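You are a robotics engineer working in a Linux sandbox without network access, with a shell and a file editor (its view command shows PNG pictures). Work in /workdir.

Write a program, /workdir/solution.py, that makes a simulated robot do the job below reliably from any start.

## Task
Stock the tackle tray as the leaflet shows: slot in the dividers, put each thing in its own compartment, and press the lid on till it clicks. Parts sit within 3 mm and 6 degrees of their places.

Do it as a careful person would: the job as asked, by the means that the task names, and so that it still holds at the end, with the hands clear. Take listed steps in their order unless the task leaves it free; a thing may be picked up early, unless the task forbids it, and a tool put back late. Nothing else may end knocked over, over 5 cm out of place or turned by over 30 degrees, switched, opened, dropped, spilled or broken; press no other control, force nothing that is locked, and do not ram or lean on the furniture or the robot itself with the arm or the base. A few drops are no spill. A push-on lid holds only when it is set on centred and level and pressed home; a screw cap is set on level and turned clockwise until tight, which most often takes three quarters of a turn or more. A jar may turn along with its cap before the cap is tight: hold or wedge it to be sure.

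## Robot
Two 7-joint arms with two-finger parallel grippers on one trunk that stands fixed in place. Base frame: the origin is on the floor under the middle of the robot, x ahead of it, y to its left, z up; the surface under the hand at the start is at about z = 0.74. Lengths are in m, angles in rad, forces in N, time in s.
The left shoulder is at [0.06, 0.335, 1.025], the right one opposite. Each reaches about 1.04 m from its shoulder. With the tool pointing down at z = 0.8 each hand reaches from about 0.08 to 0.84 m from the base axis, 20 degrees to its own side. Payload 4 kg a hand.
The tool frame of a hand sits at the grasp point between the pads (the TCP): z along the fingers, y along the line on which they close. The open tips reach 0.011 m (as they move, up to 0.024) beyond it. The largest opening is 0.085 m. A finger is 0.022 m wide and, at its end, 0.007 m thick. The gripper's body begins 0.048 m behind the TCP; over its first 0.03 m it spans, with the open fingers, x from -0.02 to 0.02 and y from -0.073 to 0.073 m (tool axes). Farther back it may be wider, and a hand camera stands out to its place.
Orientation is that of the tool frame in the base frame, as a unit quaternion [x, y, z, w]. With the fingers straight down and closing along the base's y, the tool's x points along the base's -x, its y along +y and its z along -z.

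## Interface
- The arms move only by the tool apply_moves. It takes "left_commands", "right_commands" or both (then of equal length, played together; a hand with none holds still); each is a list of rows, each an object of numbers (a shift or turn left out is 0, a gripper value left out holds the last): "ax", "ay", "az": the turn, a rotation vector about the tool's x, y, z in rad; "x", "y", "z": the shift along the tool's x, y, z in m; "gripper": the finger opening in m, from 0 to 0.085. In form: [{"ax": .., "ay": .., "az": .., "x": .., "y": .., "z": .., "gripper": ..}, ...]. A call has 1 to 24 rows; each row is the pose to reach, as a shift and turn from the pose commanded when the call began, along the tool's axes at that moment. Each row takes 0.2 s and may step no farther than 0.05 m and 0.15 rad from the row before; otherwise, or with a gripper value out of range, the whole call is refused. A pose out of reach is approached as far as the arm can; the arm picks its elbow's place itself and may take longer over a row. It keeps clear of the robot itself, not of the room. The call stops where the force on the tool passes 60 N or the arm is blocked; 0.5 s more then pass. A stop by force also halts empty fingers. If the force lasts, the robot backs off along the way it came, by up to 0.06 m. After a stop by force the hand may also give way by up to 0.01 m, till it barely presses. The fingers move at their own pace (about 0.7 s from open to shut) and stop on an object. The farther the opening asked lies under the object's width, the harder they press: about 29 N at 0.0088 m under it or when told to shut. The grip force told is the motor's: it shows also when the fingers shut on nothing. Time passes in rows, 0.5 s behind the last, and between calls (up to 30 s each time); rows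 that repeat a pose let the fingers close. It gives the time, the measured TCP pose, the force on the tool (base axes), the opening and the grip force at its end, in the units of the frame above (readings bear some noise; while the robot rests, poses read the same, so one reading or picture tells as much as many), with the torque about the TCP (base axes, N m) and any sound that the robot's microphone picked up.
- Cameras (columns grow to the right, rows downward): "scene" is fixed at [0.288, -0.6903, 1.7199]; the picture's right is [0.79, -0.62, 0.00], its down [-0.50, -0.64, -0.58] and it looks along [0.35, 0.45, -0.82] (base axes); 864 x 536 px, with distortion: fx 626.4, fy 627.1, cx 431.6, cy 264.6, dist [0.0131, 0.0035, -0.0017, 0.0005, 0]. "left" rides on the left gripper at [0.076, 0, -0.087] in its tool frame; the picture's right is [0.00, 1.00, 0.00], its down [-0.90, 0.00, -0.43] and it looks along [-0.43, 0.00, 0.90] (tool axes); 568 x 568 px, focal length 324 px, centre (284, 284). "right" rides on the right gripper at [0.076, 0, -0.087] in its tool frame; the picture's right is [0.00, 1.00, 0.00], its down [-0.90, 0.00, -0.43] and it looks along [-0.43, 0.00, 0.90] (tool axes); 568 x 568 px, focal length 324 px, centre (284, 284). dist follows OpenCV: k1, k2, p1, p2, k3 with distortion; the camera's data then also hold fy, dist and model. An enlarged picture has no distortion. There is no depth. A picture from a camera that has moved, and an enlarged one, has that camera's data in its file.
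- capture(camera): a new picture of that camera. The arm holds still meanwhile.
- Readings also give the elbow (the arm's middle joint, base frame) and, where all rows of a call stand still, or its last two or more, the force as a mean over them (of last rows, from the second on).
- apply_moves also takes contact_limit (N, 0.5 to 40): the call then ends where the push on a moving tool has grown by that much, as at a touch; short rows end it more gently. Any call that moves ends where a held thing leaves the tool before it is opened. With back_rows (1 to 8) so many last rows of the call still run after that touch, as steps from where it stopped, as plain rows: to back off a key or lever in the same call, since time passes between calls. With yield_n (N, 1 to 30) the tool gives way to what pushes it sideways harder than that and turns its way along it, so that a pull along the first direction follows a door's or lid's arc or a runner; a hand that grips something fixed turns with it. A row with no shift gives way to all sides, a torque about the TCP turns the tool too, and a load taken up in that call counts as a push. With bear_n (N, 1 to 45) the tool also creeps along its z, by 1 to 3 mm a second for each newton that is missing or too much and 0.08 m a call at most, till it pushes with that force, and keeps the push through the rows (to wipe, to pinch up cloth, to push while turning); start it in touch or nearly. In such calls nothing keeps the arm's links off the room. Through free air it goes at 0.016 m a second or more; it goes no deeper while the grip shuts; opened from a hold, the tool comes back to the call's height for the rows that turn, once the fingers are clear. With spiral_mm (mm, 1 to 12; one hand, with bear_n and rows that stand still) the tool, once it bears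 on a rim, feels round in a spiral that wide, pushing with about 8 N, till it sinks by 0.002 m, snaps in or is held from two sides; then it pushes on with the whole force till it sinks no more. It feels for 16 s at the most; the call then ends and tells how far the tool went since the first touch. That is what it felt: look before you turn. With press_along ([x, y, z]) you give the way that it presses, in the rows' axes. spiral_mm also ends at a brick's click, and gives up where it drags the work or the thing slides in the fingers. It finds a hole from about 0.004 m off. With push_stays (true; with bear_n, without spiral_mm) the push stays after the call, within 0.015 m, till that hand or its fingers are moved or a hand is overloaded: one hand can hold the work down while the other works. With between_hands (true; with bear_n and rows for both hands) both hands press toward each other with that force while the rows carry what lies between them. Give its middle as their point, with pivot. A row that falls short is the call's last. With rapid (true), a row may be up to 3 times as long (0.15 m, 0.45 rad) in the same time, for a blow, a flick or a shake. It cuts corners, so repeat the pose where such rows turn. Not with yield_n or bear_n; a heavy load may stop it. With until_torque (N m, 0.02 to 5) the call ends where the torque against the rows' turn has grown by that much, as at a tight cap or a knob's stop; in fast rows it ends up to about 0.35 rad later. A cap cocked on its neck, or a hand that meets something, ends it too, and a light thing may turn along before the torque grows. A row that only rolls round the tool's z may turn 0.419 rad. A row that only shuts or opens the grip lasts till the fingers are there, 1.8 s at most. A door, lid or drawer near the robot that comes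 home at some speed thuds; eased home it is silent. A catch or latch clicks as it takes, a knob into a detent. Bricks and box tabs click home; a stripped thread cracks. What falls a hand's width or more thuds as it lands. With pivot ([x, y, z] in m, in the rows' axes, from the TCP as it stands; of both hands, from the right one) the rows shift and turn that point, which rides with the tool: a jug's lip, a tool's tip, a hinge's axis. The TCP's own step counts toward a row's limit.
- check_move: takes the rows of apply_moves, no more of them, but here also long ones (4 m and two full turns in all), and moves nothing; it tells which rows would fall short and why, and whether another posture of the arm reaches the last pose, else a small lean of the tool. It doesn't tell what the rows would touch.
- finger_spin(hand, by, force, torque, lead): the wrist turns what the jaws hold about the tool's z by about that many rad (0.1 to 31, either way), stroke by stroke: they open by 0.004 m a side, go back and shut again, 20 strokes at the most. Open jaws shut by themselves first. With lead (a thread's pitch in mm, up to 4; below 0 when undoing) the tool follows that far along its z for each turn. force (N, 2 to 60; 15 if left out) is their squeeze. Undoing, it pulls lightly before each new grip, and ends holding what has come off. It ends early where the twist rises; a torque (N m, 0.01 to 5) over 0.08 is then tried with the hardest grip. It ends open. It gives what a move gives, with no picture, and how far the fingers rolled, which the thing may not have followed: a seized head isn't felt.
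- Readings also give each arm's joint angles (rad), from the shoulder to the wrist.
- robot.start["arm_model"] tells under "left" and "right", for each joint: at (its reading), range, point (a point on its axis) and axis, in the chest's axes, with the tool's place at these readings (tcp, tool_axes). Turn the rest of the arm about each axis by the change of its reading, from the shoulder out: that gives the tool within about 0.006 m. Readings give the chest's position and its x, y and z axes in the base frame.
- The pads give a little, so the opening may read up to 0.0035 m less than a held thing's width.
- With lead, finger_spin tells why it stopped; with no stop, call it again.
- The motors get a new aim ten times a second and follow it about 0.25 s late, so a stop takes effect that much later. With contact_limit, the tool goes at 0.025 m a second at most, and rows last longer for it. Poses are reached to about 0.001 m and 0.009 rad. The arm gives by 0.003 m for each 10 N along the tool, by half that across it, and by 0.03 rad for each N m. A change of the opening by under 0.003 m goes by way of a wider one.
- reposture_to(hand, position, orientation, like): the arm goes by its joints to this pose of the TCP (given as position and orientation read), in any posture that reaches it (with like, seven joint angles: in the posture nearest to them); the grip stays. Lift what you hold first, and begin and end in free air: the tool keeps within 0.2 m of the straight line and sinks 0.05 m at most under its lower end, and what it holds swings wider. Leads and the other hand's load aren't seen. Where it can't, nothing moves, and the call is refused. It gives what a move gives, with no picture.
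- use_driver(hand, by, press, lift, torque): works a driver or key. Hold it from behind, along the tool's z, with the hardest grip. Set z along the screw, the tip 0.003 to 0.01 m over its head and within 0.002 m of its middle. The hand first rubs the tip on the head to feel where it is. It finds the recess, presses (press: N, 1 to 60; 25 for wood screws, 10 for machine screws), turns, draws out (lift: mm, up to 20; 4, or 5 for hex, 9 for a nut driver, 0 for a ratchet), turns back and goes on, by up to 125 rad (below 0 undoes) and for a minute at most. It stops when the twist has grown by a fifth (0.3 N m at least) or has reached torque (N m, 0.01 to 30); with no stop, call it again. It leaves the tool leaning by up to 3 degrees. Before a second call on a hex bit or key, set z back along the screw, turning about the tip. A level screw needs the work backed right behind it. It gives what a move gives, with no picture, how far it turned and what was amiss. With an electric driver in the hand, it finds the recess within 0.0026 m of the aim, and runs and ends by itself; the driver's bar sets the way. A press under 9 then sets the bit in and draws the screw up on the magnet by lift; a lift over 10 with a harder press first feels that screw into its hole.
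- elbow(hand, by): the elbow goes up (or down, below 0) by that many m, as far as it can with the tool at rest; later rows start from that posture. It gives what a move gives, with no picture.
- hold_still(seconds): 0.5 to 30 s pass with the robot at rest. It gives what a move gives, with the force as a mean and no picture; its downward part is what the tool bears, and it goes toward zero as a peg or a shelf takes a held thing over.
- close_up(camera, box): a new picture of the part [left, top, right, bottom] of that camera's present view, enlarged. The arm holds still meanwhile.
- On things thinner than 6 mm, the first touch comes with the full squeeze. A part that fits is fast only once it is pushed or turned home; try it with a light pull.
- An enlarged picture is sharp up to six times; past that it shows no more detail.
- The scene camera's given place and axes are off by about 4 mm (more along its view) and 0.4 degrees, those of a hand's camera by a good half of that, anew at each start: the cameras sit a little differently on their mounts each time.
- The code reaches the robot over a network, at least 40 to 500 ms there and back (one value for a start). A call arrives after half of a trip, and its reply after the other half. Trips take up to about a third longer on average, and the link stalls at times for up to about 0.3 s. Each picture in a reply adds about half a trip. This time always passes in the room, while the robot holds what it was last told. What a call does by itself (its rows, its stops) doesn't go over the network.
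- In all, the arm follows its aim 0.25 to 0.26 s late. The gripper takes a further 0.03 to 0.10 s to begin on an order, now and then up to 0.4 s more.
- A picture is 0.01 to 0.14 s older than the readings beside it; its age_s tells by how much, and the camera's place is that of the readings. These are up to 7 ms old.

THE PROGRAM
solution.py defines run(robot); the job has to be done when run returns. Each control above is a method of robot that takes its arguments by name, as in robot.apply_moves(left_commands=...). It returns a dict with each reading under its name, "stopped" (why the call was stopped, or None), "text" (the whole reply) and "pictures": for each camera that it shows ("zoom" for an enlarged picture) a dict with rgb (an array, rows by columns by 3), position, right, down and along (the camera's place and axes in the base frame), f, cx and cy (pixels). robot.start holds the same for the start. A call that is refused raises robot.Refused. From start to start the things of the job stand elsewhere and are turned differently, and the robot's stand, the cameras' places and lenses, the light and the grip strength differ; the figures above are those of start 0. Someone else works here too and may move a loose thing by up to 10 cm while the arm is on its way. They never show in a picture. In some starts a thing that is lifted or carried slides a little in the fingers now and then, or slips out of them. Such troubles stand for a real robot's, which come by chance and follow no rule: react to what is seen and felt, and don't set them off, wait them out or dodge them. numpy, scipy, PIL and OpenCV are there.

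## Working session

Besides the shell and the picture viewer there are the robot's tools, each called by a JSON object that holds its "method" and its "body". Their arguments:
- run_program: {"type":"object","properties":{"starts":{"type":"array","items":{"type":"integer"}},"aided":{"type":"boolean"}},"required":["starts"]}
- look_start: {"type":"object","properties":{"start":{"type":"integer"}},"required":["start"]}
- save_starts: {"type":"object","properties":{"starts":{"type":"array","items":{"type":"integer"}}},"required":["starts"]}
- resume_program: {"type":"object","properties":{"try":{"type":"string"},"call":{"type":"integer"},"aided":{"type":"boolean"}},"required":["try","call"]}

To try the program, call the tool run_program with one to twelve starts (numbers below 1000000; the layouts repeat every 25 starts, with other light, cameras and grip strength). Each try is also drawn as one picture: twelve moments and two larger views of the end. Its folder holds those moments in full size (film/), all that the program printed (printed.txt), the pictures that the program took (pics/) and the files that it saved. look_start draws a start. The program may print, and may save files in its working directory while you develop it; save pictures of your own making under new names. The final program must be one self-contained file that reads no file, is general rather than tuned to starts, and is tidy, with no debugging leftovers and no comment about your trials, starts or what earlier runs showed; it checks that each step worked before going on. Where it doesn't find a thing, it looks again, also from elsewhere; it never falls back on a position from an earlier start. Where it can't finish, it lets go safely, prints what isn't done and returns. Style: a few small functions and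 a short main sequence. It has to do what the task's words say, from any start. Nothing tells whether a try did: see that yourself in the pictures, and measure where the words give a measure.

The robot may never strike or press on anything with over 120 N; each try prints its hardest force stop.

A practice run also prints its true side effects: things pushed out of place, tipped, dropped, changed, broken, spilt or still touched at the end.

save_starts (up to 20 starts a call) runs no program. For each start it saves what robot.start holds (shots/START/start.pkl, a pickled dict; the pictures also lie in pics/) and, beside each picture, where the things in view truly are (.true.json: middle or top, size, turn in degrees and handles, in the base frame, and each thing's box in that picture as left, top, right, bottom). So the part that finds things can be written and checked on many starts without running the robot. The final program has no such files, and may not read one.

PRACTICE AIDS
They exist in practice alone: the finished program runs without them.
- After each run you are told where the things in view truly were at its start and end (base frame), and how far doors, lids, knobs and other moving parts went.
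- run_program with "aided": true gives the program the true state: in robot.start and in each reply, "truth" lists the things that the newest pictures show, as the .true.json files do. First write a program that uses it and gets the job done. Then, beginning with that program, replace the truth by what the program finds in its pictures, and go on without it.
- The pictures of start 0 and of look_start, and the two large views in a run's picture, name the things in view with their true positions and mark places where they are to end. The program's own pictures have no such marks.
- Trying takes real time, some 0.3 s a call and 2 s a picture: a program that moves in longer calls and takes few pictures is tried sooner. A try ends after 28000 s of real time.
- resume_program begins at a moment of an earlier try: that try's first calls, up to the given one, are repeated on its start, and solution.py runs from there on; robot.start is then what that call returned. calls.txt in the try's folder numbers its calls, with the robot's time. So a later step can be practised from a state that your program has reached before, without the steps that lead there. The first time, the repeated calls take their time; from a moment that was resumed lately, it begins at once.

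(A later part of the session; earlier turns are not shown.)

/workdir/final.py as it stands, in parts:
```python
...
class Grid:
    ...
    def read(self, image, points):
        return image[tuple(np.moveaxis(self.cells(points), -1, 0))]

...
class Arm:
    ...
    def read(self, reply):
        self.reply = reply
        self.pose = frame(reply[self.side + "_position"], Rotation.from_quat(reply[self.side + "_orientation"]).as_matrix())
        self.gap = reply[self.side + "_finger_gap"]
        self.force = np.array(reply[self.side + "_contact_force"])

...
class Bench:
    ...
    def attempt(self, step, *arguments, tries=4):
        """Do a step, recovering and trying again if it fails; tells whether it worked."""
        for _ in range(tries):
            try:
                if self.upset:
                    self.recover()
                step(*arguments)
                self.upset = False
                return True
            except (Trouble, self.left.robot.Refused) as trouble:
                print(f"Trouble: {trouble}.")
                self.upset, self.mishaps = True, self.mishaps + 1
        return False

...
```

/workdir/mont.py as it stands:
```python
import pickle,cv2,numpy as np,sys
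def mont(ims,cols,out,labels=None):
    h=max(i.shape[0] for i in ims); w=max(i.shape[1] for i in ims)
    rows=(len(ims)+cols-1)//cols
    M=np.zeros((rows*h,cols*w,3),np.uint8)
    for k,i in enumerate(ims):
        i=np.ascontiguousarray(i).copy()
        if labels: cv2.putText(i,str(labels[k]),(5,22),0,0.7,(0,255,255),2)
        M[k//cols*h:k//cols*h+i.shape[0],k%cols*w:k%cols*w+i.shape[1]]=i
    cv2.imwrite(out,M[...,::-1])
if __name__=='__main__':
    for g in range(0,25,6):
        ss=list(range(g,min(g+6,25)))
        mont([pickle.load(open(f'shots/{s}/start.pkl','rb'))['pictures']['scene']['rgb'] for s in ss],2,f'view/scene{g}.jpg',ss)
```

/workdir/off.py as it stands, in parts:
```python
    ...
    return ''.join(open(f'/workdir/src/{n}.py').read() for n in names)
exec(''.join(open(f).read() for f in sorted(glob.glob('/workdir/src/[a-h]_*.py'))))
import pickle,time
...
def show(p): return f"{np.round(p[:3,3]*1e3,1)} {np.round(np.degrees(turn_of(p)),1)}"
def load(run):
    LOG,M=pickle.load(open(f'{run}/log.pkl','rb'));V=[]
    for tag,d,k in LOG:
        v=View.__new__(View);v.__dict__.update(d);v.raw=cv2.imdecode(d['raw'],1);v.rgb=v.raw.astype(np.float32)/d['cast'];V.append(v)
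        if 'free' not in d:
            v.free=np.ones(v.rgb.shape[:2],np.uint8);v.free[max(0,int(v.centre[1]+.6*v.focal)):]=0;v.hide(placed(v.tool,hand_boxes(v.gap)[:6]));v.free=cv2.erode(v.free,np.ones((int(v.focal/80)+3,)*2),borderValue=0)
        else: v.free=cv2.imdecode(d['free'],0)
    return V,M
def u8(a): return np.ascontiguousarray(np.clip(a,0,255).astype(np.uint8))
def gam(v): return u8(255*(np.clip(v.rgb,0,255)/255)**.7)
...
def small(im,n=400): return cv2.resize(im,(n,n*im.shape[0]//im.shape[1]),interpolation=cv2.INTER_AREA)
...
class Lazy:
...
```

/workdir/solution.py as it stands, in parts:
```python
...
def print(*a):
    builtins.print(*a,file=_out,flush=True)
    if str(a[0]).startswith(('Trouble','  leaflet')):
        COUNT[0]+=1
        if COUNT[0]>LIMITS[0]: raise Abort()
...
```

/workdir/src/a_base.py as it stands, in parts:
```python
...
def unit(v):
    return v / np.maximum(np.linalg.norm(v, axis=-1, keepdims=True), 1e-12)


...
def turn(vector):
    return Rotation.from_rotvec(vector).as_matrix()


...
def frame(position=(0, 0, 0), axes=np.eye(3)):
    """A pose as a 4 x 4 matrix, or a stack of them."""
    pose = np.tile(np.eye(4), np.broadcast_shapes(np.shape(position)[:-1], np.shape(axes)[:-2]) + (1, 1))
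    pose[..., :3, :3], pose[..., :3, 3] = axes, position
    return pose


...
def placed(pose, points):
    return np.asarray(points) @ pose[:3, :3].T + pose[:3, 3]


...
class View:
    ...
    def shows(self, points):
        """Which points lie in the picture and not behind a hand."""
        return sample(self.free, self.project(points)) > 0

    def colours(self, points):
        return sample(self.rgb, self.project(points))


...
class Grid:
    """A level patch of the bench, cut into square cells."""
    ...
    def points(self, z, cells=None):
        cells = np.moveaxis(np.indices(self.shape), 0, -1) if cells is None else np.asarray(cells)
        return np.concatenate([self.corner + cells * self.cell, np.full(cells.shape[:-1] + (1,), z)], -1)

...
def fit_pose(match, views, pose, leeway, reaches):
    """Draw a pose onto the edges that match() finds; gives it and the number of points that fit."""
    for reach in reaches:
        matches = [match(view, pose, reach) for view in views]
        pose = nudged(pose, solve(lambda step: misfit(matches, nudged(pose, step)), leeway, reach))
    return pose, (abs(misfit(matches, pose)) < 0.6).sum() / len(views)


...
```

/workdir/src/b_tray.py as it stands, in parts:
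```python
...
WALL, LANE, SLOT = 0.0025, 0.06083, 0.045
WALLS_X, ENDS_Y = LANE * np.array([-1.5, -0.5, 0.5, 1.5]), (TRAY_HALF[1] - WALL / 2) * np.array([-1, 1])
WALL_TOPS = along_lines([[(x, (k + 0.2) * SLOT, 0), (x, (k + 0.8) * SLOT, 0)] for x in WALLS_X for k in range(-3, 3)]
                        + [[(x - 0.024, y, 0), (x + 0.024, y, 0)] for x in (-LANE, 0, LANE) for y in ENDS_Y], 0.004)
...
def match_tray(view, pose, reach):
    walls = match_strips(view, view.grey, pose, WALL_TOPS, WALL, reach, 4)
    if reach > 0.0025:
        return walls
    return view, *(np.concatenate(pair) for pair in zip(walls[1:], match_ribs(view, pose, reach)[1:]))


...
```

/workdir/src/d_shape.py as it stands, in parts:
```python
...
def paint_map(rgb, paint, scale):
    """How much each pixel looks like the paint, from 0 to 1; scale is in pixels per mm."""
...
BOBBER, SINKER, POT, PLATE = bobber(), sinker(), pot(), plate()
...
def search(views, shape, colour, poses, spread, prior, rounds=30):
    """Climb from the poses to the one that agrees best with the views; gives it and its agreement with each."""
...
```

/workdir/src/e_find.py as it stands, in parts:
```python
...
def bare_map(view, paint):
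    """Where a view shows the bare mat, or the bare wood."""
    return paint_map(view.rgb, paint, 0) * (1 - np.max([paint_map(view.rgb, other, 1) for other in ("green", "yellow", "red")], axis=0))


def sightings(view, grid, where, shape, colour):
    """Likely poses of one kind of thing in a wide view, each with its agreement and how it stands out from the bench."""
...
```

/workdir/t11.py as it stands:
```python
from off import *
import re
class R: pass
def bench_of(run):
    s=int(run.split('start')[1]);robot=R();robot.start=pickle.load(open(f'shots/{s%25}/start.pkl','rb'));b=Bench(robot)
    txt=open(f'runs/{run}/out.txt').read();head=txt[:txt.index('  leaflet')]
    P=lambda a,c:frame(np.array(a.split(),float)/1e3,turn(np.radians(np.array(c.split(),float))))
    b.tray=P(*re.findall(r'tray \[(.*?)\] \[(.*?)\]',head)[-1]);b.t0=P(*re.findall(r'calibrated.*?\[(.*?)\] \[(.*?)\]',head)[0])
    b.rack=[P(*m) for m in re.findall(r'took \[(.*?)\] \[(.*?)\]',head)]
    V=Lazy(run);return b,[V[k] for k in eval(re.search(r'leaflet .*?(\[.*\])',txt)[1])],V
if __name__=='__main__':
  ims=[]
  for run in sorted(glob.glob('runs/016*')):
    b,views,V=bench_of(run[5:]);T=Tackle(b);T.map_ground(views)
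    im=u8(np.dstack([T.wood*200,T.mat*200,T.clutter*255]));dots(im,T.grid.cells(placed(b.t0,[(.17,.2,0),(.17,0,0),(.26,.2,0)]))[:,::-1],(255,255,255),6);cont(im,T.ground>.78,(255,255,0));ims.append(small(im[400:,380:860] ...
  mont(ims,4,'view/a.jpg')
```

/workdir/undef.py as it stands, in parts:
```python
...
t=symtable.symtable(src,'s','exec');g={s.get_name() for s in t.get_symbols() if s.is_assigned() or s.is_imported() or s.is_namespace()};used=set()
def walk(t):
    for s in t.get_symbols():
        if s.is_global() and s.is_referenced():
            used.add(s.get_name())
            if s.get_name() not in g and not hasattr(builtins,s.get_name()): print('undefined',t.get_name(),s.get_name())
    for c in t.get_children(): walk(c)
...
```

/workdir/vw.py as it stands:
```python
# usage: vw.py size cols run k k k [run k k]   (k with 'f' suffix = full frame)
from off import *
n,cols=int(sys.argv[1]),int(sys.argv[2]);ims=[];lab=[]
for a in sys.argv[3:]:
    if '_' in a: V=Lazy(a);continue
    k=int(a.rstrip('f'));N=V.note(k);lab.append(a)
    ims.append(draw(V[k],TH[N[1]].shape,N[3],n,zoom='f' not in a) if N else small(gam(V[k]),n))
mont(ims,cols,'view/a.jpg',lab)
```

View /workdir/view/a.jpg

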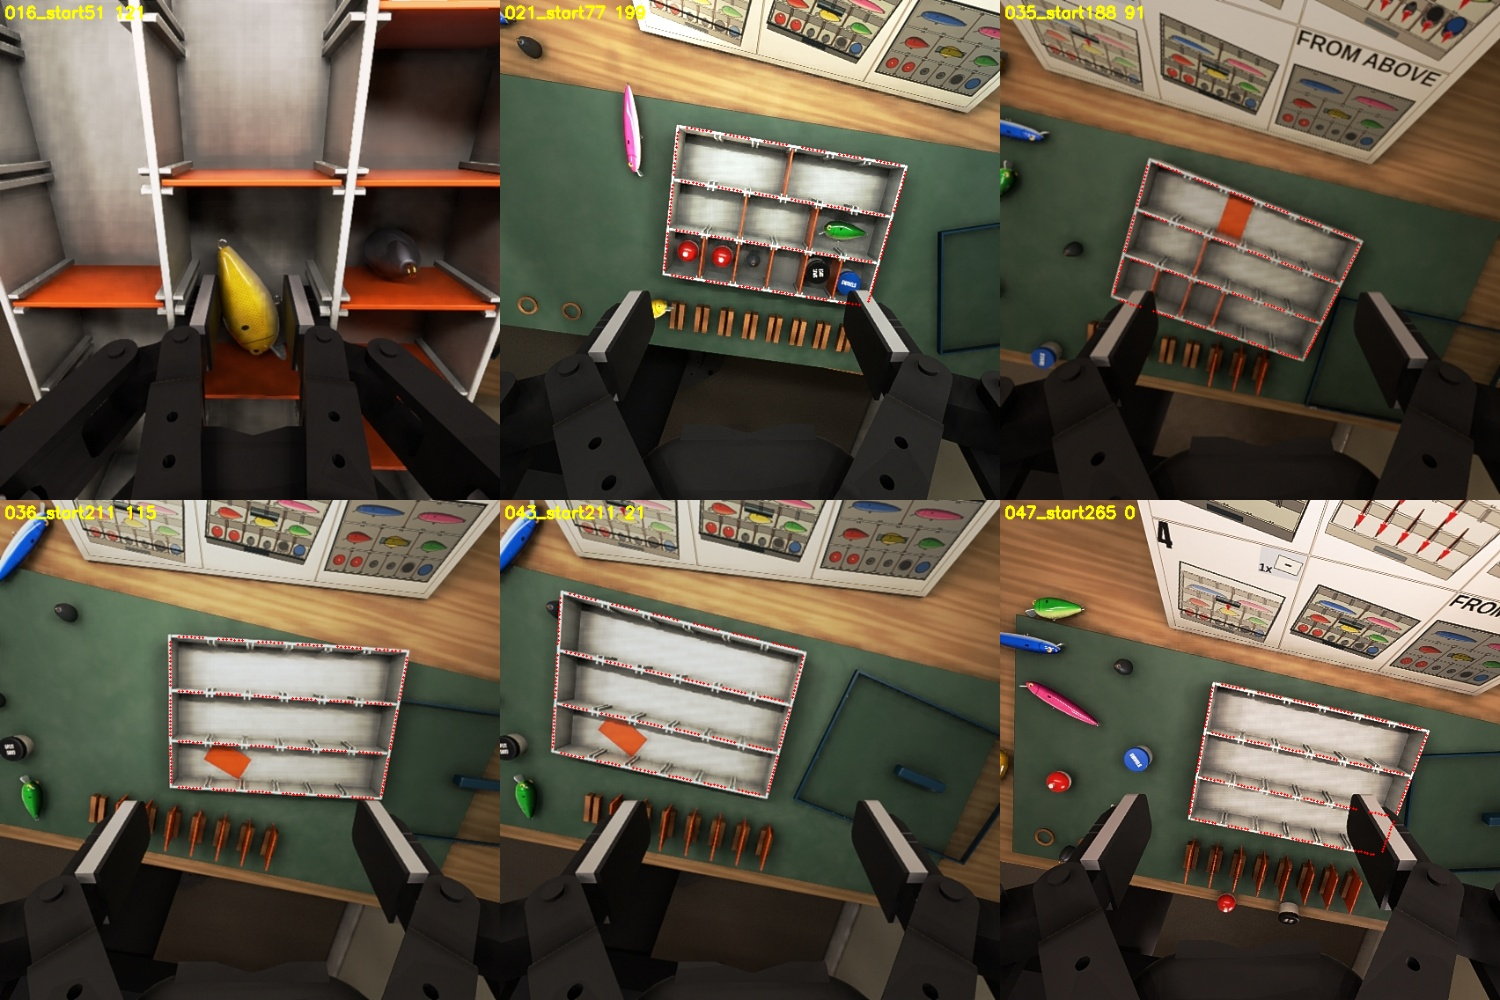

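```bash
cd /workdir && cat > tidy.py <<'E'
import glob,re,sys
s=''.join(open(f).read().rstrip('\n')+'\n\n\n' for f in sorted(glob.glob('/workdir/src/[a-h]_*.py'))).rstrip('\n')+'\n'
s=''.join(l for l in s.splitlines(True) if not re.match(r"\s*(if [^:]*: )?print\(('|thing\.name)",l))
s=re.sub(r'print\(f"Trouble: \{trouble\}\.",.*','print(f"Trouble: {trouble}.")',s)
open(sys.argv[1],'w').write(s)
E
python tidy.py final.py && cp final.py solution.py && python undef.py; grep -n "print(\|note(\|clock\|show(\|LOG\|extra(\|att(" solution.py; wc solution.py; python -m pyflakes solution.py 2>&1 | head; awk 'length>150' solution.py | wc -l; cat undef.py
python - <<'E'
import ast,re
src=open('/workdir/solution.py').read();t=ast.parse(src)
# unused module-level names, methods, locals
names=[n.name for n in ast.walk(t) if isinstance(n,(ast.FunctionDef,ast.ClassDef))]
for n in t.body:
    if isinstance(n,ast.Assign):
        names+=[x.id for tt in n.targets for x in ast.walk(tt) if isinstance(x,ast.Name)]
    if isinstance(n,(ast.Import,ast.ImportFrom)): names+=[a.asname or a.name for a in n.names]
used={x.id for x in ast.walk(t) if isinstance(x,ast.Name) and isinstance(x.ctx,ast.Load)}|{x.attr for x in ast.walk(t) if isinstance(x,ast.Attribute) and isinstance(x.ctx,ast.Load)}
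print('unused',[n for n in names if n not in used])
print('attrs',{x.attr for x in ast.walk(t) if isinstance(x,ast.Attribute) and isinstance(x.ctx,ast.Store)}-used)
for f in ast.walk(t):
    if isinstance(f,ast.FunctionDef):
        st={x.id for x in ast.walk(f) if isinstance(x,ast.Name) and isinstance(x.ctx,ast.Store)}|{a.arg for a in f.args.args}
        ld={x.id for x in ast.walk(f) if isinstance(x,ast.Name) and isinstance(x.ctx,ast.Load)}
        if st-ld-{'_','self'}: print(f.name,st-ld-{'_','self'})
E
```

```text
unused {'run', 'ENDS_Y', 'HANDLE_TOP'}
688:                print(f"Trouble: {trouble}.")
1927:    print(f"Not done: {undone}." if undone else "The tray is stocked and its lid has clicked on.")
 1927 12093 96906 solution.py
python3.13: No module named pyflakes
0
import builtins,symtable
src=open('/workdir/solution.py').read()
t=symtable.symtable(src,'s','exec');g={s.get_name() for s in t.get_symbols() if s.is_assigned() or s.is_imported() or s.is_namespace()};used=set()
def walk(t):
    for s in t.get_symbols():
        if s.is_global() and s.is_referenced():
            used.add(s.get_name())
            if s.get_name() not in g and not hasattr(builtins,s.get_name()): print('undefined',t.get_name(),s.get_name())
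    for c in t.get_children(): walk(c)
walk(t);print('unused',g-used)
unused ['__init__', '__init__', '__init__', '__init__', '__init__', '__init__', '__init__']
attrs set()
map_ground {'bare'}
```

```bash
cd /workdir && df -h . | tail -1; du -sh runs; grep -n "sinker\|leaflet" runs/047_start265/out.txt | cut -c1-200 | head -50
```

```text
/dev/vda        252G   18G   64G  23% /
16G	runs
38:  leaflet 0.126 0.34400000000000003 [42, 43, 44, 45, 46, 47]
48:  sighted first sinker 0.5 [377.8  76.4 753.7] [-78.39  28.47 -29.9 ]
49:  sighted second sinker 0.48 [ 374.8 -172.7  754.8] [128.21  52.23  10.05]
125:second sinker 40 0 t 730 wall 1084 cpu 95 apply 287/817 captu 44/68 close 54/80
127:  leaflet 0.126 0.34400000000000003 [100]
128:  leaflet 0.126 0.34400000000000003 [101, 102, 103, 104, 105, 106, 107, 108, 109, 110]
136:  sighted first sinker 0.6 [ 374.4 -137.3  751.9] [-33.55 156.29 -49.25]
138:  sighted second sinker 0.53 [ 380.3 -338.6  755.3] [129.7   -0.48   9.24]
139:second sinker 40 1 t 798 wall 1283 cpu 219 apply 305/871 captu 55/83 close 56/83
141:  leaflet 0.126 0.34400000000000003 [113]
142:  leaflet 0.126 0.34400000000000003 [114, 115, 116, 117, 118, 119, 120, 121, 122, 123]
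151:  sighted first sinker 0.6 [ 376.4 -139.8  755.9] [-12.09 159.71 -43.21]
152:  sighted second sinker 0.53 [375.9  85.8 750.9] [ 35.87 145.26  89.99]
153:second sinker 40 2 t 884 wall 1590 cpu 326 apply 321/1034 captu 66/113 close 58/89
155:  leaflet 0.126 0.34400000000000003 [126]
156:  leaflet 0.126 0.34400000000000003 [127, 128, 129, 130, 131, 132, 133, 134, 135, 136]
165:  sighted first sinker 0.52 [ 379.6 -316.2  753.4] [128.46 -13.51  14.59]
166:  sighted second sinker 0.49 [ 731.2 -281.9  755.8] [-53.17 -24.31  -8.14]
167:second sinker 40 3 t 988 wall 1899 cpu 429 apply 341/1210 captu 77/141 close 60/94
171:  leaflet 0.126 0.34400000000000003 [143]
172:  sighted second sinker 0.62 [724.4 -15.4 750.5] [13.6   2.07 78.94]
173:second sinker 40 4 t 1060 wall 2048 cpu 438 apply 351/1330 captu 78/146 close 66/108
181:second sinker 40 5 t 1099 wall 2136 cpu 440 apply 363/1410 captu 79/148 close 68/112
188:second sinker 40 6 t 1147 wall 2254 cpu 442 apply 379/1516 captu 81/154 close 70/117
```

```bash
cd /workdir && python vw.py 400 4 047_start265 42f 43f 44f 45f 46f 47f 101f 102f 103f 105f 109f 110f; grep -n "sighted" runs/047_start265/out.txt | head -12; cat off.py; sed -n 1,6p runs/047_start265/out.txt
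```

```text
39:  sighted first bobber 1.07 [ 395.6 -223.9  755.1] [ -3.51   1.28 -30.7 ]
40:  sighted second bobber 1.0 [545.4  46.6 755.2] [  -0.7    -1.45 -163.37]
41:  sighted swivel pot 0.97 [612.9 -51.6 758.4] [ -9.05 -43.45 143.48]
42:  sighted split shot pot 0.95 [ 397.1 -325.5  754. ] [-13.39 -12.49  67.8 ]
43:  sighted pink minnow 0.83 [660.4  51.7 758.3] [ 1.19  4.19 70.3 ]
44:  sighted red crankbait 0.75 [507.3 -57.9 750.8] [   1.44   -8.23 -128.05]
45:  sighted yellow crankbait 0.69 [549.  143.9 754.6] [-32.16   0.63  -6.43]
46:  sighted green crankbait 0.68 [774.8  72.  747.9] [-2.57 -5.38 97.32]
47:  sighted blue minnow 0.57 [728.4 105.9 752.5] [ -7.52  -7.82 -87.93]
48:  sighted first sinker 0.5 [377.8  76.4 753.7] [-78.39  28.47 -29.9 ]
49:  sighted second sinker 0.48 [ 374.8 -172.7  754.8] [128.21  52.23  10.05]
129:  sighted second bobber 1.06 [ 396.2 -223.6  757.5] [  -0.97   -3.73 -146.41]
import glob,sys,os
def load_src(*names):
    return ''.join(open(f'/workdir/src/{n}.py').read() for n in names)
exec(''.join(open(f).read() for f in sorted(glob.glob('/workdir/src/[a-h]_*.py'))))
import pickle,time
from mont import mont
np.set_printoptions(suppress=True,linewidth=200,precision=2)
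def show(p): return f"{np.round(p[:3,3]*1e3,1)} {np.round(np.degrees(turn_of(p)),1)}"
def load(run):
    LOG,M=pickle.load(open(f'{run}/log.pkl','rb'));V=[]
    for tag,d,k in LOG:
        v=View.__new__(View);v.__dict__.update(d);v.raw=cv2.imdecode(d['raw'],1);v.rgb=v.raw.astype(np.float32)/d['cast'];V.append(v)
        if 'free' not in d:
            v.free=np.ones(v.rgb.shape[:2],np.uint8);v.free[max(0,int(v.centre[1]+.6*v.focal)):]=0;v.hide(placed(v.tool,hand_boxes(v.gap)[:6]));v.free=cv2.erode(v.free,np.ones((int(v.focal/80)+3,)*2),borderValue=0)
        else: v.free=cv2.imdecode(d['free'],0)
    return V,M
def u8(a): return np.ascontiguousarray(np.clip(a,0,255).astype(np.uint8))
def gam(v): return u8(255*(np.clip(v.rgb,0,255)/255)**.7)
def dots(im,px,c=(0,255,255),r=1):
    for p in px: cv2.circle(im,tuple(np.round(np.clip(p,-99,9999)*16).astype(int).tolist()),int(r*16),c,-1,cv2.LINE_AA,4)
def cont(im,m,c=(0,255,255)): cv2.drawContours(im,cv2.findContours((m>0).astype(np.uint8),cv2.RETR_LIST,1)[0],-1,c,1)
def small(im,n=400): return cv2.resize(im,(n,n*im.shape[0]//im.shape[1]),interpolation=cv2.INTER_AREA)
def kind(name):
    sh={'minnow':MINNOW,'crankbait':CRANKBAIT,'bobber':BOBBER,'sinker':SINKER}[name.split()[1]]
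    return sh,{'round':'red','bell':'lead'}.get(name.split()[0],name.split()[0])
def draw(v,sh,p,n=200,zoom=True):
    im=gam(v);dots(im,v.project(placed(p,outline(v,p,sh.hull,60 if v.focal>400 else 16)[0])),r=v.focal/1000)
    for paint,S,w in sh.patches:
        if w>1.5 and v.focal>400:
            vis=(S[:,3:]@p[:3,:3].T)@(v.pose[:3,3]-p[:3,3])>0;dots(im,v.project(placed(p,S[vis,:3]))[::2],(255,0,255),1)
    if zoom:
        h=int((np.ptp(sh.hull,axis=0).max()/2+.012)*v.focal/np.linalg.norm(v.pose[:3,3]-p[:3,3]))
        im=cv2.getRectSubPix(im,(2*h,2*h),tuple(np.clip(v.project(p[:3,3]),0,567).tolist()))
    return small(im,n)
def tilt(p): return np.degrees(np.arccos(np.clip(p[2,2],-1,1)))
TH={t.name:t for t in leaflet()+[Thing('fallen divider',PLATE,'orange',0,(0,0))]}
def note(*a):pass
def att(p): return f"{np.round(p[:3,3]*1e3)} {np.round(Rotation.from_matrix(p[:3,:3]@attitude(0)).as_euler('ZXY',degrees=True))}"
class Lazy:
    def __init__(s,run):
        run=glob.glob(f'/workdir/runs/{run}*')[0] if '/' not in run else run
        s.LOG,s.N=pickle.load(open(f'{run}/log.pkl','rb'))
    def __getitem__(s,k):
        d=s.LOG[k][1];v=View.__new__(View);v.__dict__.update(d);v.raw=cv2.imdecode(d['raw'],1);v.rgb=v.raw.astype(np.float32)/d['cast'];v.free=cv2.imdecode(d['free'],0);v.grey=v.rgb.mean(2);return v
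    def note(s,k): return next((n for n in s.N if k in n[2]),None)
  calibrated 586 0.11980039494635704 [ 701.  -279.5  790. ] [ 0.    0.   -0.04] wall 44 cpu 1 apply 10/33 captu 1/2 close 4/9
  calibrated 592 0.09976786421771001 [ 701.4 -279.9  790. ] [0.   0.   0.03] wall 69 cpu 1 apply 15/50 captu 1/2 close 8/16
divider 0
  took [ 475.6 -153.5  767. ] [0.   0.   0.01] 1.9 [ 0.84  0.7  -1.22 -4.   -6.    0.23]
  in hand [-6.98 -0.16 -0.77 -1.86 -8.15  3.36] 70.0 [12, 13] tray [ 701.3 -279.7  790. ] [ 0.    0.   -0.01]
  seat [ 0.49 -0.8   0.41] []
```

View /workdir/view/a.jpg

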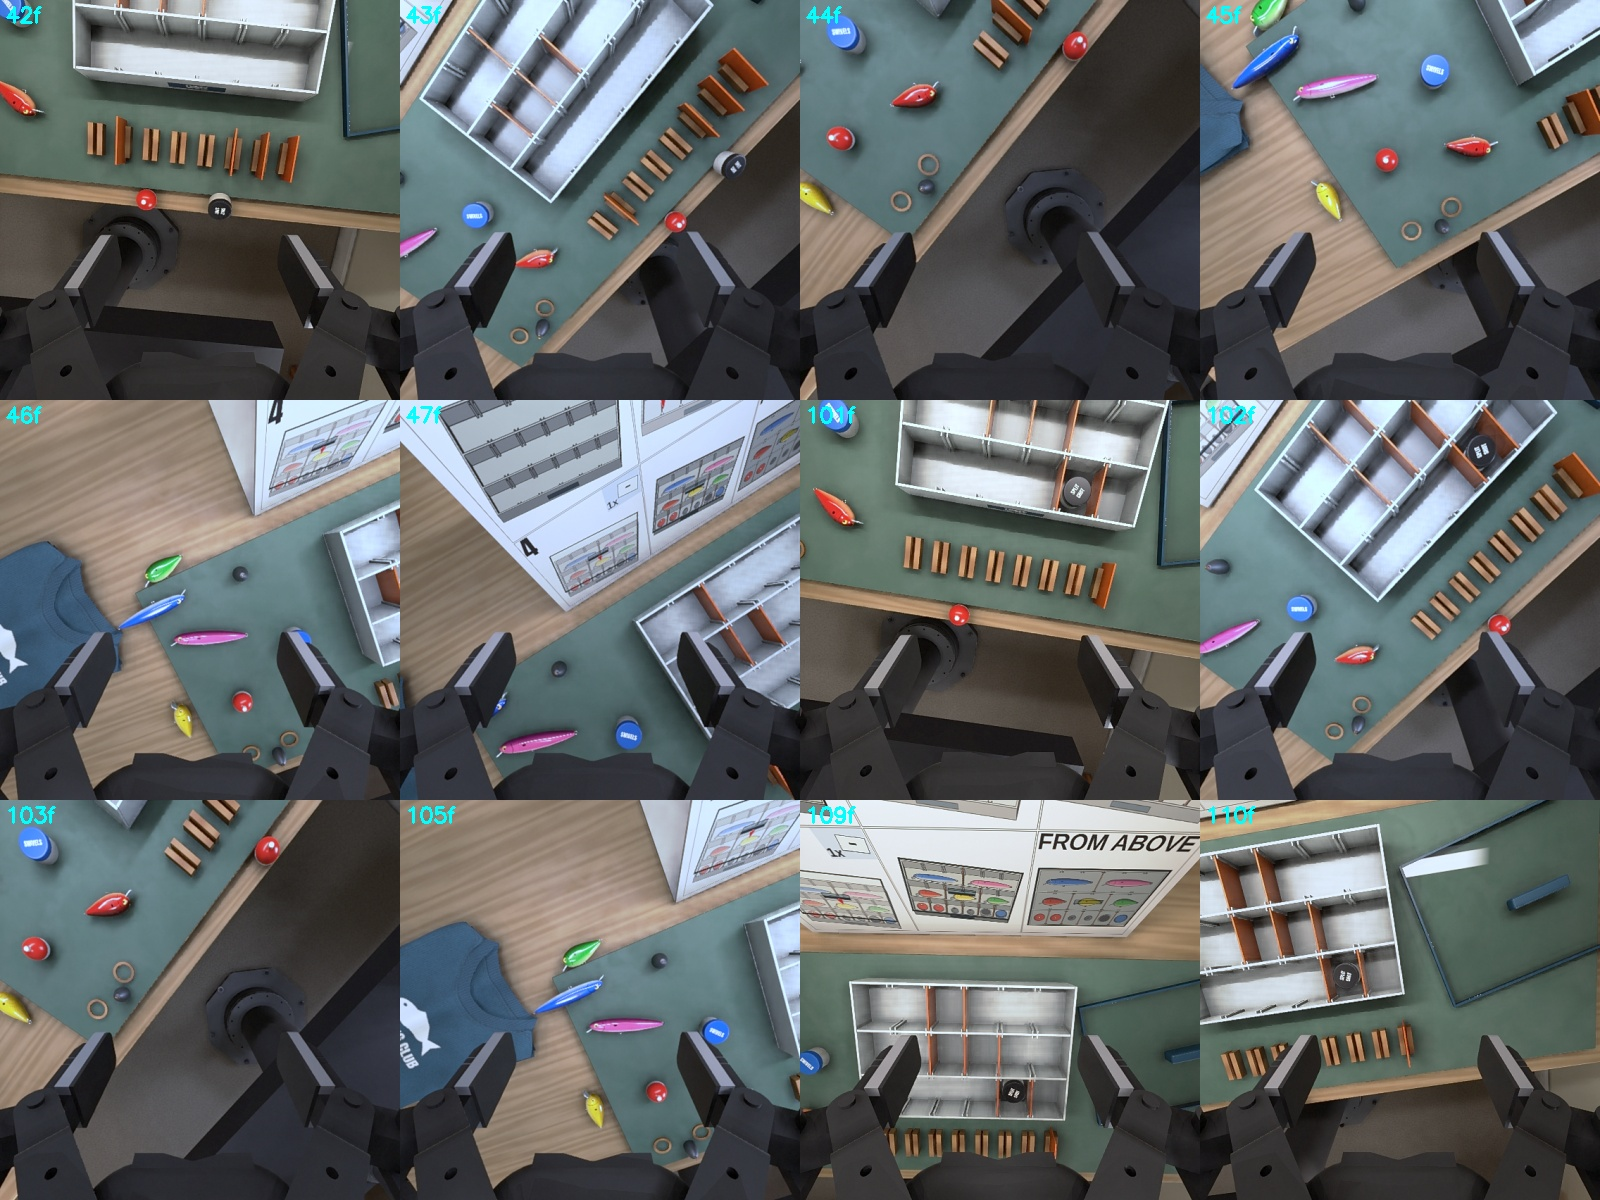

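```bash
cd /workdir && cat t22.py; cat > t36.py <<'E'
from off import *
V=Lazy('047_start265');ims=[]
grid=Grid(np.array([.7,-.18,0]),np.array([0.36,0.56]))
for k in (8,43,44,46,47,102,105):
    v=V[k];print(k,v.side,v.cast)
    ims+=[small(gam(v),400),small(u8(np.dstack([paint_map(v.rgb,'lead',1),bare_map(v,'mat'),bare_map(v,'wood')*.5])*255),400)]
    for p in ([.7244,-.0154,.755],):
        if v.shows(np.array([p]))[0]:
            c=v.colours(np.array([p])+np.random.default_rng(0).normal(0,.002,(50,3))).mean(0);l=np.log(c+6);print('  colour',c,l[0]-l[1],l[2]-l[1])
    if k>8:
      for pose,a,c in sightings(v,grid,np.ones(grid.shape,bool)&(grid.points(0)[...,0]>.37)&(grid.points(0)[...,0]<.8),SINKER,'lead'): print('   ',show(pose),round(a,2),round(c,2),round(a+.4*(c-.5),2))
mont(ims,4,'view/a.jpg')
E
python t36.py
```

```text
from t11 import *
import off,io,contextlib
def tackle_of(run):
    b,views,V=bench_of(run);T=Tackle(b)
    with contextlib.redirect_stdout(io.StringIO()): T.map_ground(views)
    for th in T.things: th.pose=next((n[3] for n in V.N if n[0]=='inspect' and n[1]==th.name),None)
    T.clutter[morph(T.heights(T.things), cv2.MORPH_DILATE, 25) > 0] = 0
    return b,T
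def pl(T,th):
    with contextlib.redirect_stdout(io.StringIO()): m=plan(T,th)
    return ' '.join(f"{m.arm.side} {m.cost:.1f} {m.gap:.3f} {att(m.pick)} {att(m.put)} {m.arm.stretch(m.pick):.3f} {m.arm.stretch(m.put):.3f}".replace('.]',']').replace('. ',' ').split()) if m else None
if __name__=='__main__':
    b,T=tackle_of('019_start51');th=T.things[4];p=th.pose.copy()
    print('mat',[f(T.grid.points(0)[abs(T.ground-MAT)<1e-4],0)-b.t0[:3,3] for f in (np.min,np.max)])
    for dx in (0,-.005,-.01,-.02):
        th.pose=shifted(p,dx*X);print(dx,pl(T,th))
    th.pose=p
    for k in (0,1):
      for ty in (-.13,-.18,-.28):
        th=T.things[k];b.tray=frame((.74,ty,RIM))
        for o in T.things: o.pose=b.tray@o.place
        th.pose=frame((.6,.12,MAT+.0082),turn(-1.57*Z));print(k,ty,pl(T,th))
8 left [1. 1. 1.]
43 left [1.23 1.   0.76]
    [ 662.2 -153.3  753.8] [  13.2  136.8 -103. ] 0.48 0.0 0.28
    [ 598.8 -150.6  749.6] [  1.1   2.8 -40.3] 0.5 -0.0 0.3
    [ 729.5 -149.7  749.4] [  14.   140.5 -100.2] 0.41 0.0 0.21
    [ 664.8 -199.1  750.1] [100.3  10.2  -3.8] 0.49 0.08 0.32
    [ 661.3 -247.4  757.2] [ 83.9   5.8 -27.3] 0.46 0.08 0.29
    [ 377.7 -241.7  756.7] [-63.   17.2  15. ] 0.36 0.07 0.19
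44 left [1.23 1.   0.76]
    [ 372.1 -199.8  759.5] [-130.2   54.3  -18.2] 0.24 0.17 0.11
    [ 372.2 -283.5  757.5] [31.5 14.4 -9.1] 0.19 0.06 0.02
    [527.9 123.7 755.5] [  43.5  -92.2 -129.8] 0.16 0.07 -0.01
    [493.5 -53.9 755.6] [85.4  3.3 21.2] 0.23 -0.0 0.03
46 left [1.23 1.   0.76]
  colour [22.5  30.14 33.12] -0.2377348 0.07911396
    [ 716.  -143.6  761.8] [ 69.7 -84.  -74. ] 0.26 0.3 0.18
    [785.6 169.2 756. ] [ 72.8  61.4 108.6] 0.13 0.01 -0.07
    [725.  -22.9 757.8] [ -1.3   0.7 -85.5] 0.28 0.58 0.32
    [ 602.7 -196.4  752.8] [ 48.  -13.6 -36.7] 0.29 -0.12 0.04
    [ 542.5 -152.9  752.5] [-45.1 -15.8 122.2] 0.17 0.41 0.13
    [709.6 123.3 755.6] [-77.1  23.4 -26.9] 0.08 -0.01 -0.12
47 left [1.23 1.   0.76]
  colour [59.63 60.72 71.56] -0.016369343 0.15056944
    [ 599.2 -287.5  752.7] [ 47.   -3.  142.2] 0.32 -0.07 0.09
    [ 671.1 -236.7  756.4] [-46.4 101.6 -74.6] 0.27 0.02 0.07
    [725.6 -22.5 762.5] [ 0.   0.3 81.7] 0.34 0.86 0.49
    [ 605.3 -235.7  756. ] [-112.8    3.8   -0.7] 0.28 -0.03 0.07
    [ 710.5 -235.   758.6] [ 57.3 -65.8 -66.6] 0.26 -0.04 0.04
    [793.9 -81.7 754.6] [-32.5 -97.  147.6] 0.19 0.0 -0.01
102 left [1.23 1.   0.76]
  colour [35.23 43.25 54.65] -0.17765498 0.20823526
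    [ 595.3 -308.5  750.5] [-87.   -5.9 -19.3] 0.58 0.15 0.44
    [ 663.9 -144.3  749.9] [ 56.2 115.8  90.6] 0.46 0.0 0.26
    [ 596.1 -149.   749.7] [ 0.9  0.7 65.7] 0.47 -0.0 0.27
    [ 722.9 -150.   758.2] [  12.2 -142.5  105.9] 0.37 0.0 0.17
    [ 659.5 -313.   767.6] [ -43.7   51.3 -161.2] 0.48 0.22 0.37
    [ 594.3 -350.6  755.3] [-104.6    6.7  -28.4] 0.6 0.25 0.5
105 left [1.23 1.   0.76]
  colour [17.39 24.89 27.23] -0.27801895 0.07317543
    [725.5 -22.6 762.8] [  -0.2    0.1 -108.7] 0.29 0.56 0.32
    [ 715.  -147.5  756.6] [ 59.8 -83.1 -74.8] 0.23 0.29 0.14
    [710.6 126.9 756.9] [ 28.2 109.6 131.2] 0.14 0.07 -0.03
    [807.  -69.2 753.9] [ 41.3 -78.6 -65.4] 0.35 0.05 0.17
    [ 544.8 -148.3  761.9] [-45.9 -38.9 122.7] 0.1 0.23 -0.01
    [789.8 168.7 757. ] [-73.2 -52.1  55.9] 0.1 0.01 -0.1
```

View /workdir/view/a.jpg

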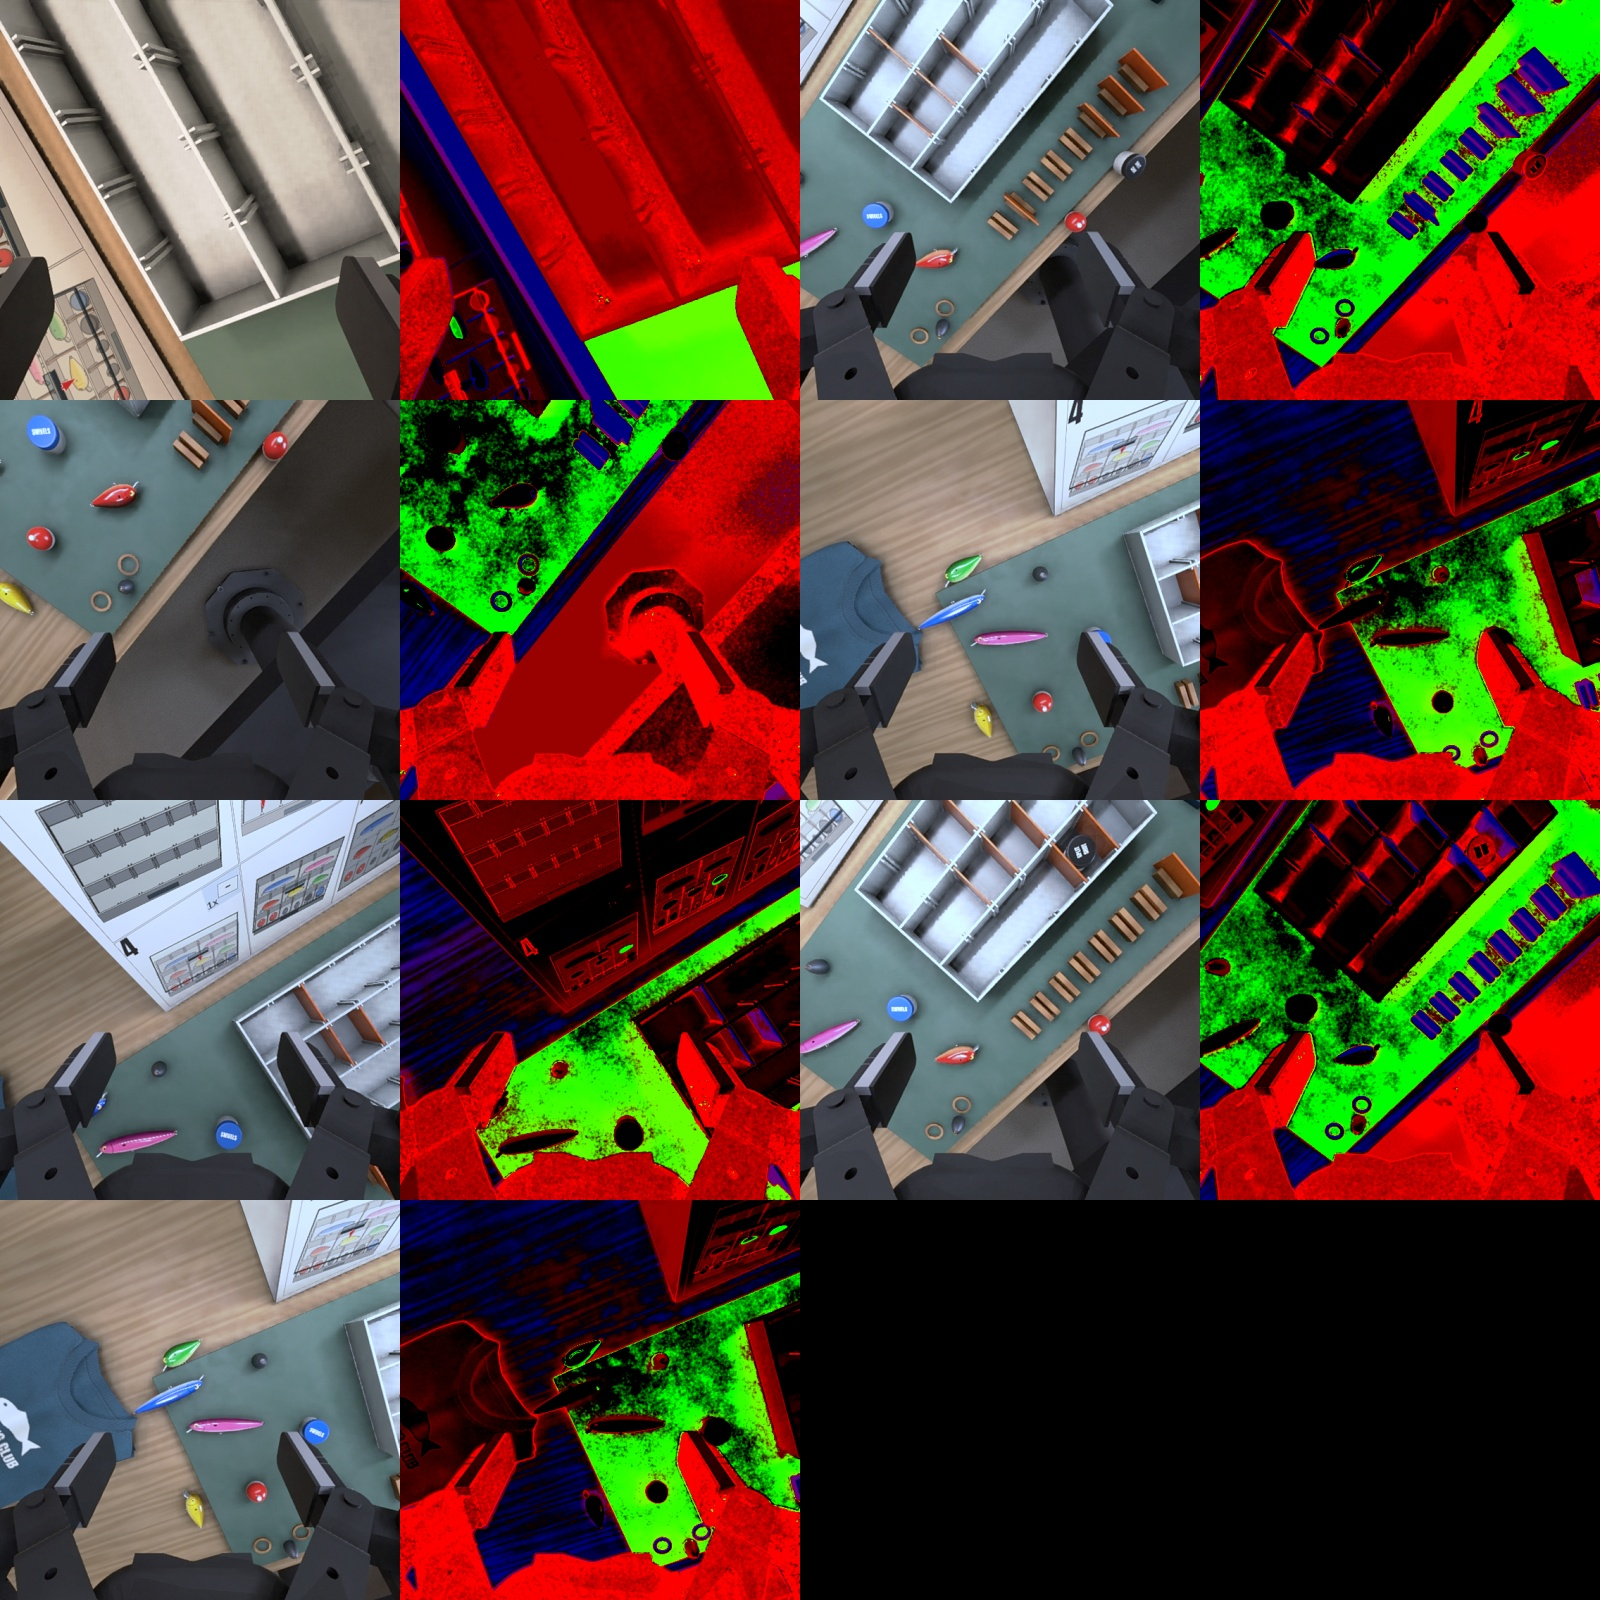

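```bash
cd /workdir && cat > t37.py <<'E'
from off import *
import re
from multiprocessing import Pool
def ch(c): l=np.log(c+1e-3);return np.array([l[...,0]-l[...,1],l[...,2]-l[...,1]]).T
def job(run):
    try:
        txt=open(run+'/out.txt').read();m=re.search(r'calibrated \S+ \S+ \[([^\]]*)\] \[([^\]]*)\]',txt);V=Lazy(run)
        tray=frame(np.array(m[1].split(),float)/1e3,turn(np.radians(np.array(m[2].split(),float))))
    except Exception as e: return None
    if '265' in run: tray=tray@frame(-LANE*X)
    out=[]
    for ks in ((1,2,3,4),(5,6,7,8)):
        row=[]
        for k in ks:
            v=V[k]
            if (v.cast!=1).any(): return None
            def med(P):
                P=placed(tray,P.reshape(-1,3));c=v.colours(P)[v.shows(P)];c=c[c.max(1)<250]
                return np.median(ch(c),0) if len(c)>20 else np.full(2,np.nan)
            row.append([ch(np.median(v.colours(placed(tray, Grid((0, 0.07), 0.05, 0.004).points(0))), axis=(0, 1))),med(WALL_TOPS[0]),med(Grid((0,.165),np.array([.08,.015]),.003).points(-.04)),med(Grid((0, 0.07), 0.05, 0.004).points(0))])
        out.append(row)
    return run,np.array(out)
R=[r for r in Pool(2).map(job,sorted(glob.glob('runs/0[2-4]*_start*'))) if r]
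pickle.dump(R,open('t37.pkl','wb'))
E
time python t37.py; python - <<'E'
import pickle,numpy as np,warnings
warnings.simplefilter('ignore')
np.set_printoptions(suppress=True,linewidth=200,precision=3)
R=pickle.load(open('/workdir/t37.pkl','rb'));seen={}
for r,a in R: seen[r.split('start')[1]]=a
A=np.array(list(seen.values()));print(A.shape) # start, side, view, kind, 2
mat=np.nanmedian(A[:,:,:,2],2)
for name,est in (('now',A[:,:,3,0]),('all views inside',np.nanmedian(A[:,:,:,3],2)),('tops',np.nanmedian(A[:,:,:,1],2))):
    d=(mat-est).reshape(-1,2);print(name,np.nanmean(d,0),np.nanstd(d,0),np.nanmin(d,0),np.nanmax(d,0),'cast spread',np.nanstd(est.reshape(-1,2),0))
print(seen['265'][1][:,[0,1,2]].reshape(4,-1))
E
```

```text
(84, 2, 4, 4, 2)
now [-0.22 -0.14] [0.02 0.02] [-0.316 -0.195] [-0.148 -0.066] cast spread [0.04  0.037]
all views inside [-0.211 -0.139] [0.016 0.011] [-0.257 -0.173] [-0.159 -0.116] cast spread [0.037 0.036]
tops [-0.198 -0.138] [0.02  0.026] [-0.247 -0.205] [-0.123 -0.043] cast spread [0.037 0.04 ]
[[ 0.092 -0.104  0.049 -0.052 -0.133 -0.234]
 [ 0.089 -0.097  0.061 -0.099    nan    nan]
 [ 0.094 -0.097  0.057 -0.092 -0.136 -0.234]
 [ 0.097 -0.092  0.047 -0.076 -0.138 -0.237]]
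real	0m15.593s
user	0m13.595s
sys	0m5.245s
```

```bash
cd /workdir && cat > t38.py <<'E'
from off import *
V=Lazy('047_start265');tray=frame((.7014,-.2799,.79))
for t in (tray,tray@frame(-LANE*X)):
    v=V[8];white = np.median(v.colours(placed(t, Grid((0, 0.07), 0.05, 0.004).points(0))), axis=(0, 1));print(white,white/white.mean())
    inside=placed(t, Grid((0, 0.07), 0.05, 0.004).points(0))
    white = np.median(np.concatenate([unit(view.colours(inside)[view.shows(inside)]) for view in [V[k] for k in (5,6,7,8)]]), axis=0);print(white/white.mean())
for k in range(4,16): print(k,V[k].side,V[k].cast)
E
python t38.py; grep -c calibrated runs/047_start265/out.txt
```

```text
[127.4  102.64  77.91] [1.24 1.   0.76]
[1.08 1.01 0.91]
[167.12 150.43 137.58] [1.1  0.99 0.91]
[1.09 1.   0.91]
4 right [1. 1. 1.]
5 left [1. 1. 1.]
6 left [1. 1. 1.]
7 left [1. 1. 1.]
8 left [1. 1. 1.]
9 right [1.11 0.99 0.9 ]
10 right [1.11 0.99 0.9 ]
11 right [1.11 0.99 0.9 ]
12 right [1.11 0.99 0.9 ]
13 left [1.23 1.   0.76]
14 right [1.11 0.99 0.9 ]
15 right [1.11 0.99 0.9 ]
2
```

```bash
cd /workdir && cat > t39.py <<'E'
from off import *
import re
from multiprocessing import Pool
def job(run):
    try:
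        txt=open(run+'/out.txt').read();m=re.search(r'calibrated \S+ \S+ \[([^\]]*)\] \[([^\]]*)\]',txt);V=Lazy(run)
        tray=frame(np.array(m[1].split(),float)/1e3,turn(np.radians(np.array(m[2].split(),float))))
    except Exception as e: return None
    out=[]
    for ks in ((1,2,3,4),(5,6,7,8)):
      for off in (0,1,-1):
        views=[V[k] for k in ks];t=tray@frame((off-('265' in run))*LANE*X)
        poses = [fit_pose(match_tray, [view], t, [0.01] * 3 + [0.02] * 3, (0.008, 0.004, 0.002))[0] for view in views]
        matches = [match_tray(view, pose, 0.001) for view, pose in zip(views, poses)]
        x=np.concatenate([m[1] for m in matches])[:,0]
        out.append(np.isclose(x[:,None],WALLS_X).sum(0).min())
    return out
R=np.array([r for r in Pool(2).map(job,sorted(glob.glob('runs/04[67]*_start*')+glob.glob('runs/03[56]*_start*'))) if r])
print(len(R),R.min(0),R.max(0))
E
time python t39.py
```

```text
46 [0 0 0 0 0 0] [26  1  0 49  1  0]
real	0m23.634s
user	0m40.485s
sys	0m1.040s
```

```bash
cd /workdir && sed -i 's/out.append(np.isclose(x\[:,None\],WALLS_X).sum(0).min())/out.append(np.isclose(x[:,None],WALLS_X).sum(0))/; s/^print(len(R).*/print(np.sort(R[:,0],0)[:6],np.sort(R[:,3],0)[:6])/' t39.py && python t39.py
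```

```text
[[  0  88  69  14]
 [ 71  99  76  15]
 [ 71 100  82  15]
 [ 72 101  88  16]
 [ 72 102  89  16]
 [ 73 102  91  16]] [[  0  81 100  22]
 [ 67 110 101  24]
 [ 74 110 101  27]
 [ 74 110 102  27]
 [ 75 110 102  27]
 [ 76 111 102  28]]
```

```bash
cd /workdir && sed -i 's/^    return out/    if out[0][0]==0: print(run,show(tray),out)\n    return out/' t39.py && python t39.py | head -3
```

```text
runs/047_start265 [ 701.  -279.5  790. ] [ 0.  0. -0.] [array([  0,  88, 100,  98]), array([ 88, 100,  98,   1]), array([ 0,  0, 88, 96]), array([  0,  81, 107, 106]), array([ 81, 107, 106,   1]), array([  0,   0,  81, 106])]
[[  0  88  69  14]
 [ 71  99  76  15]
```

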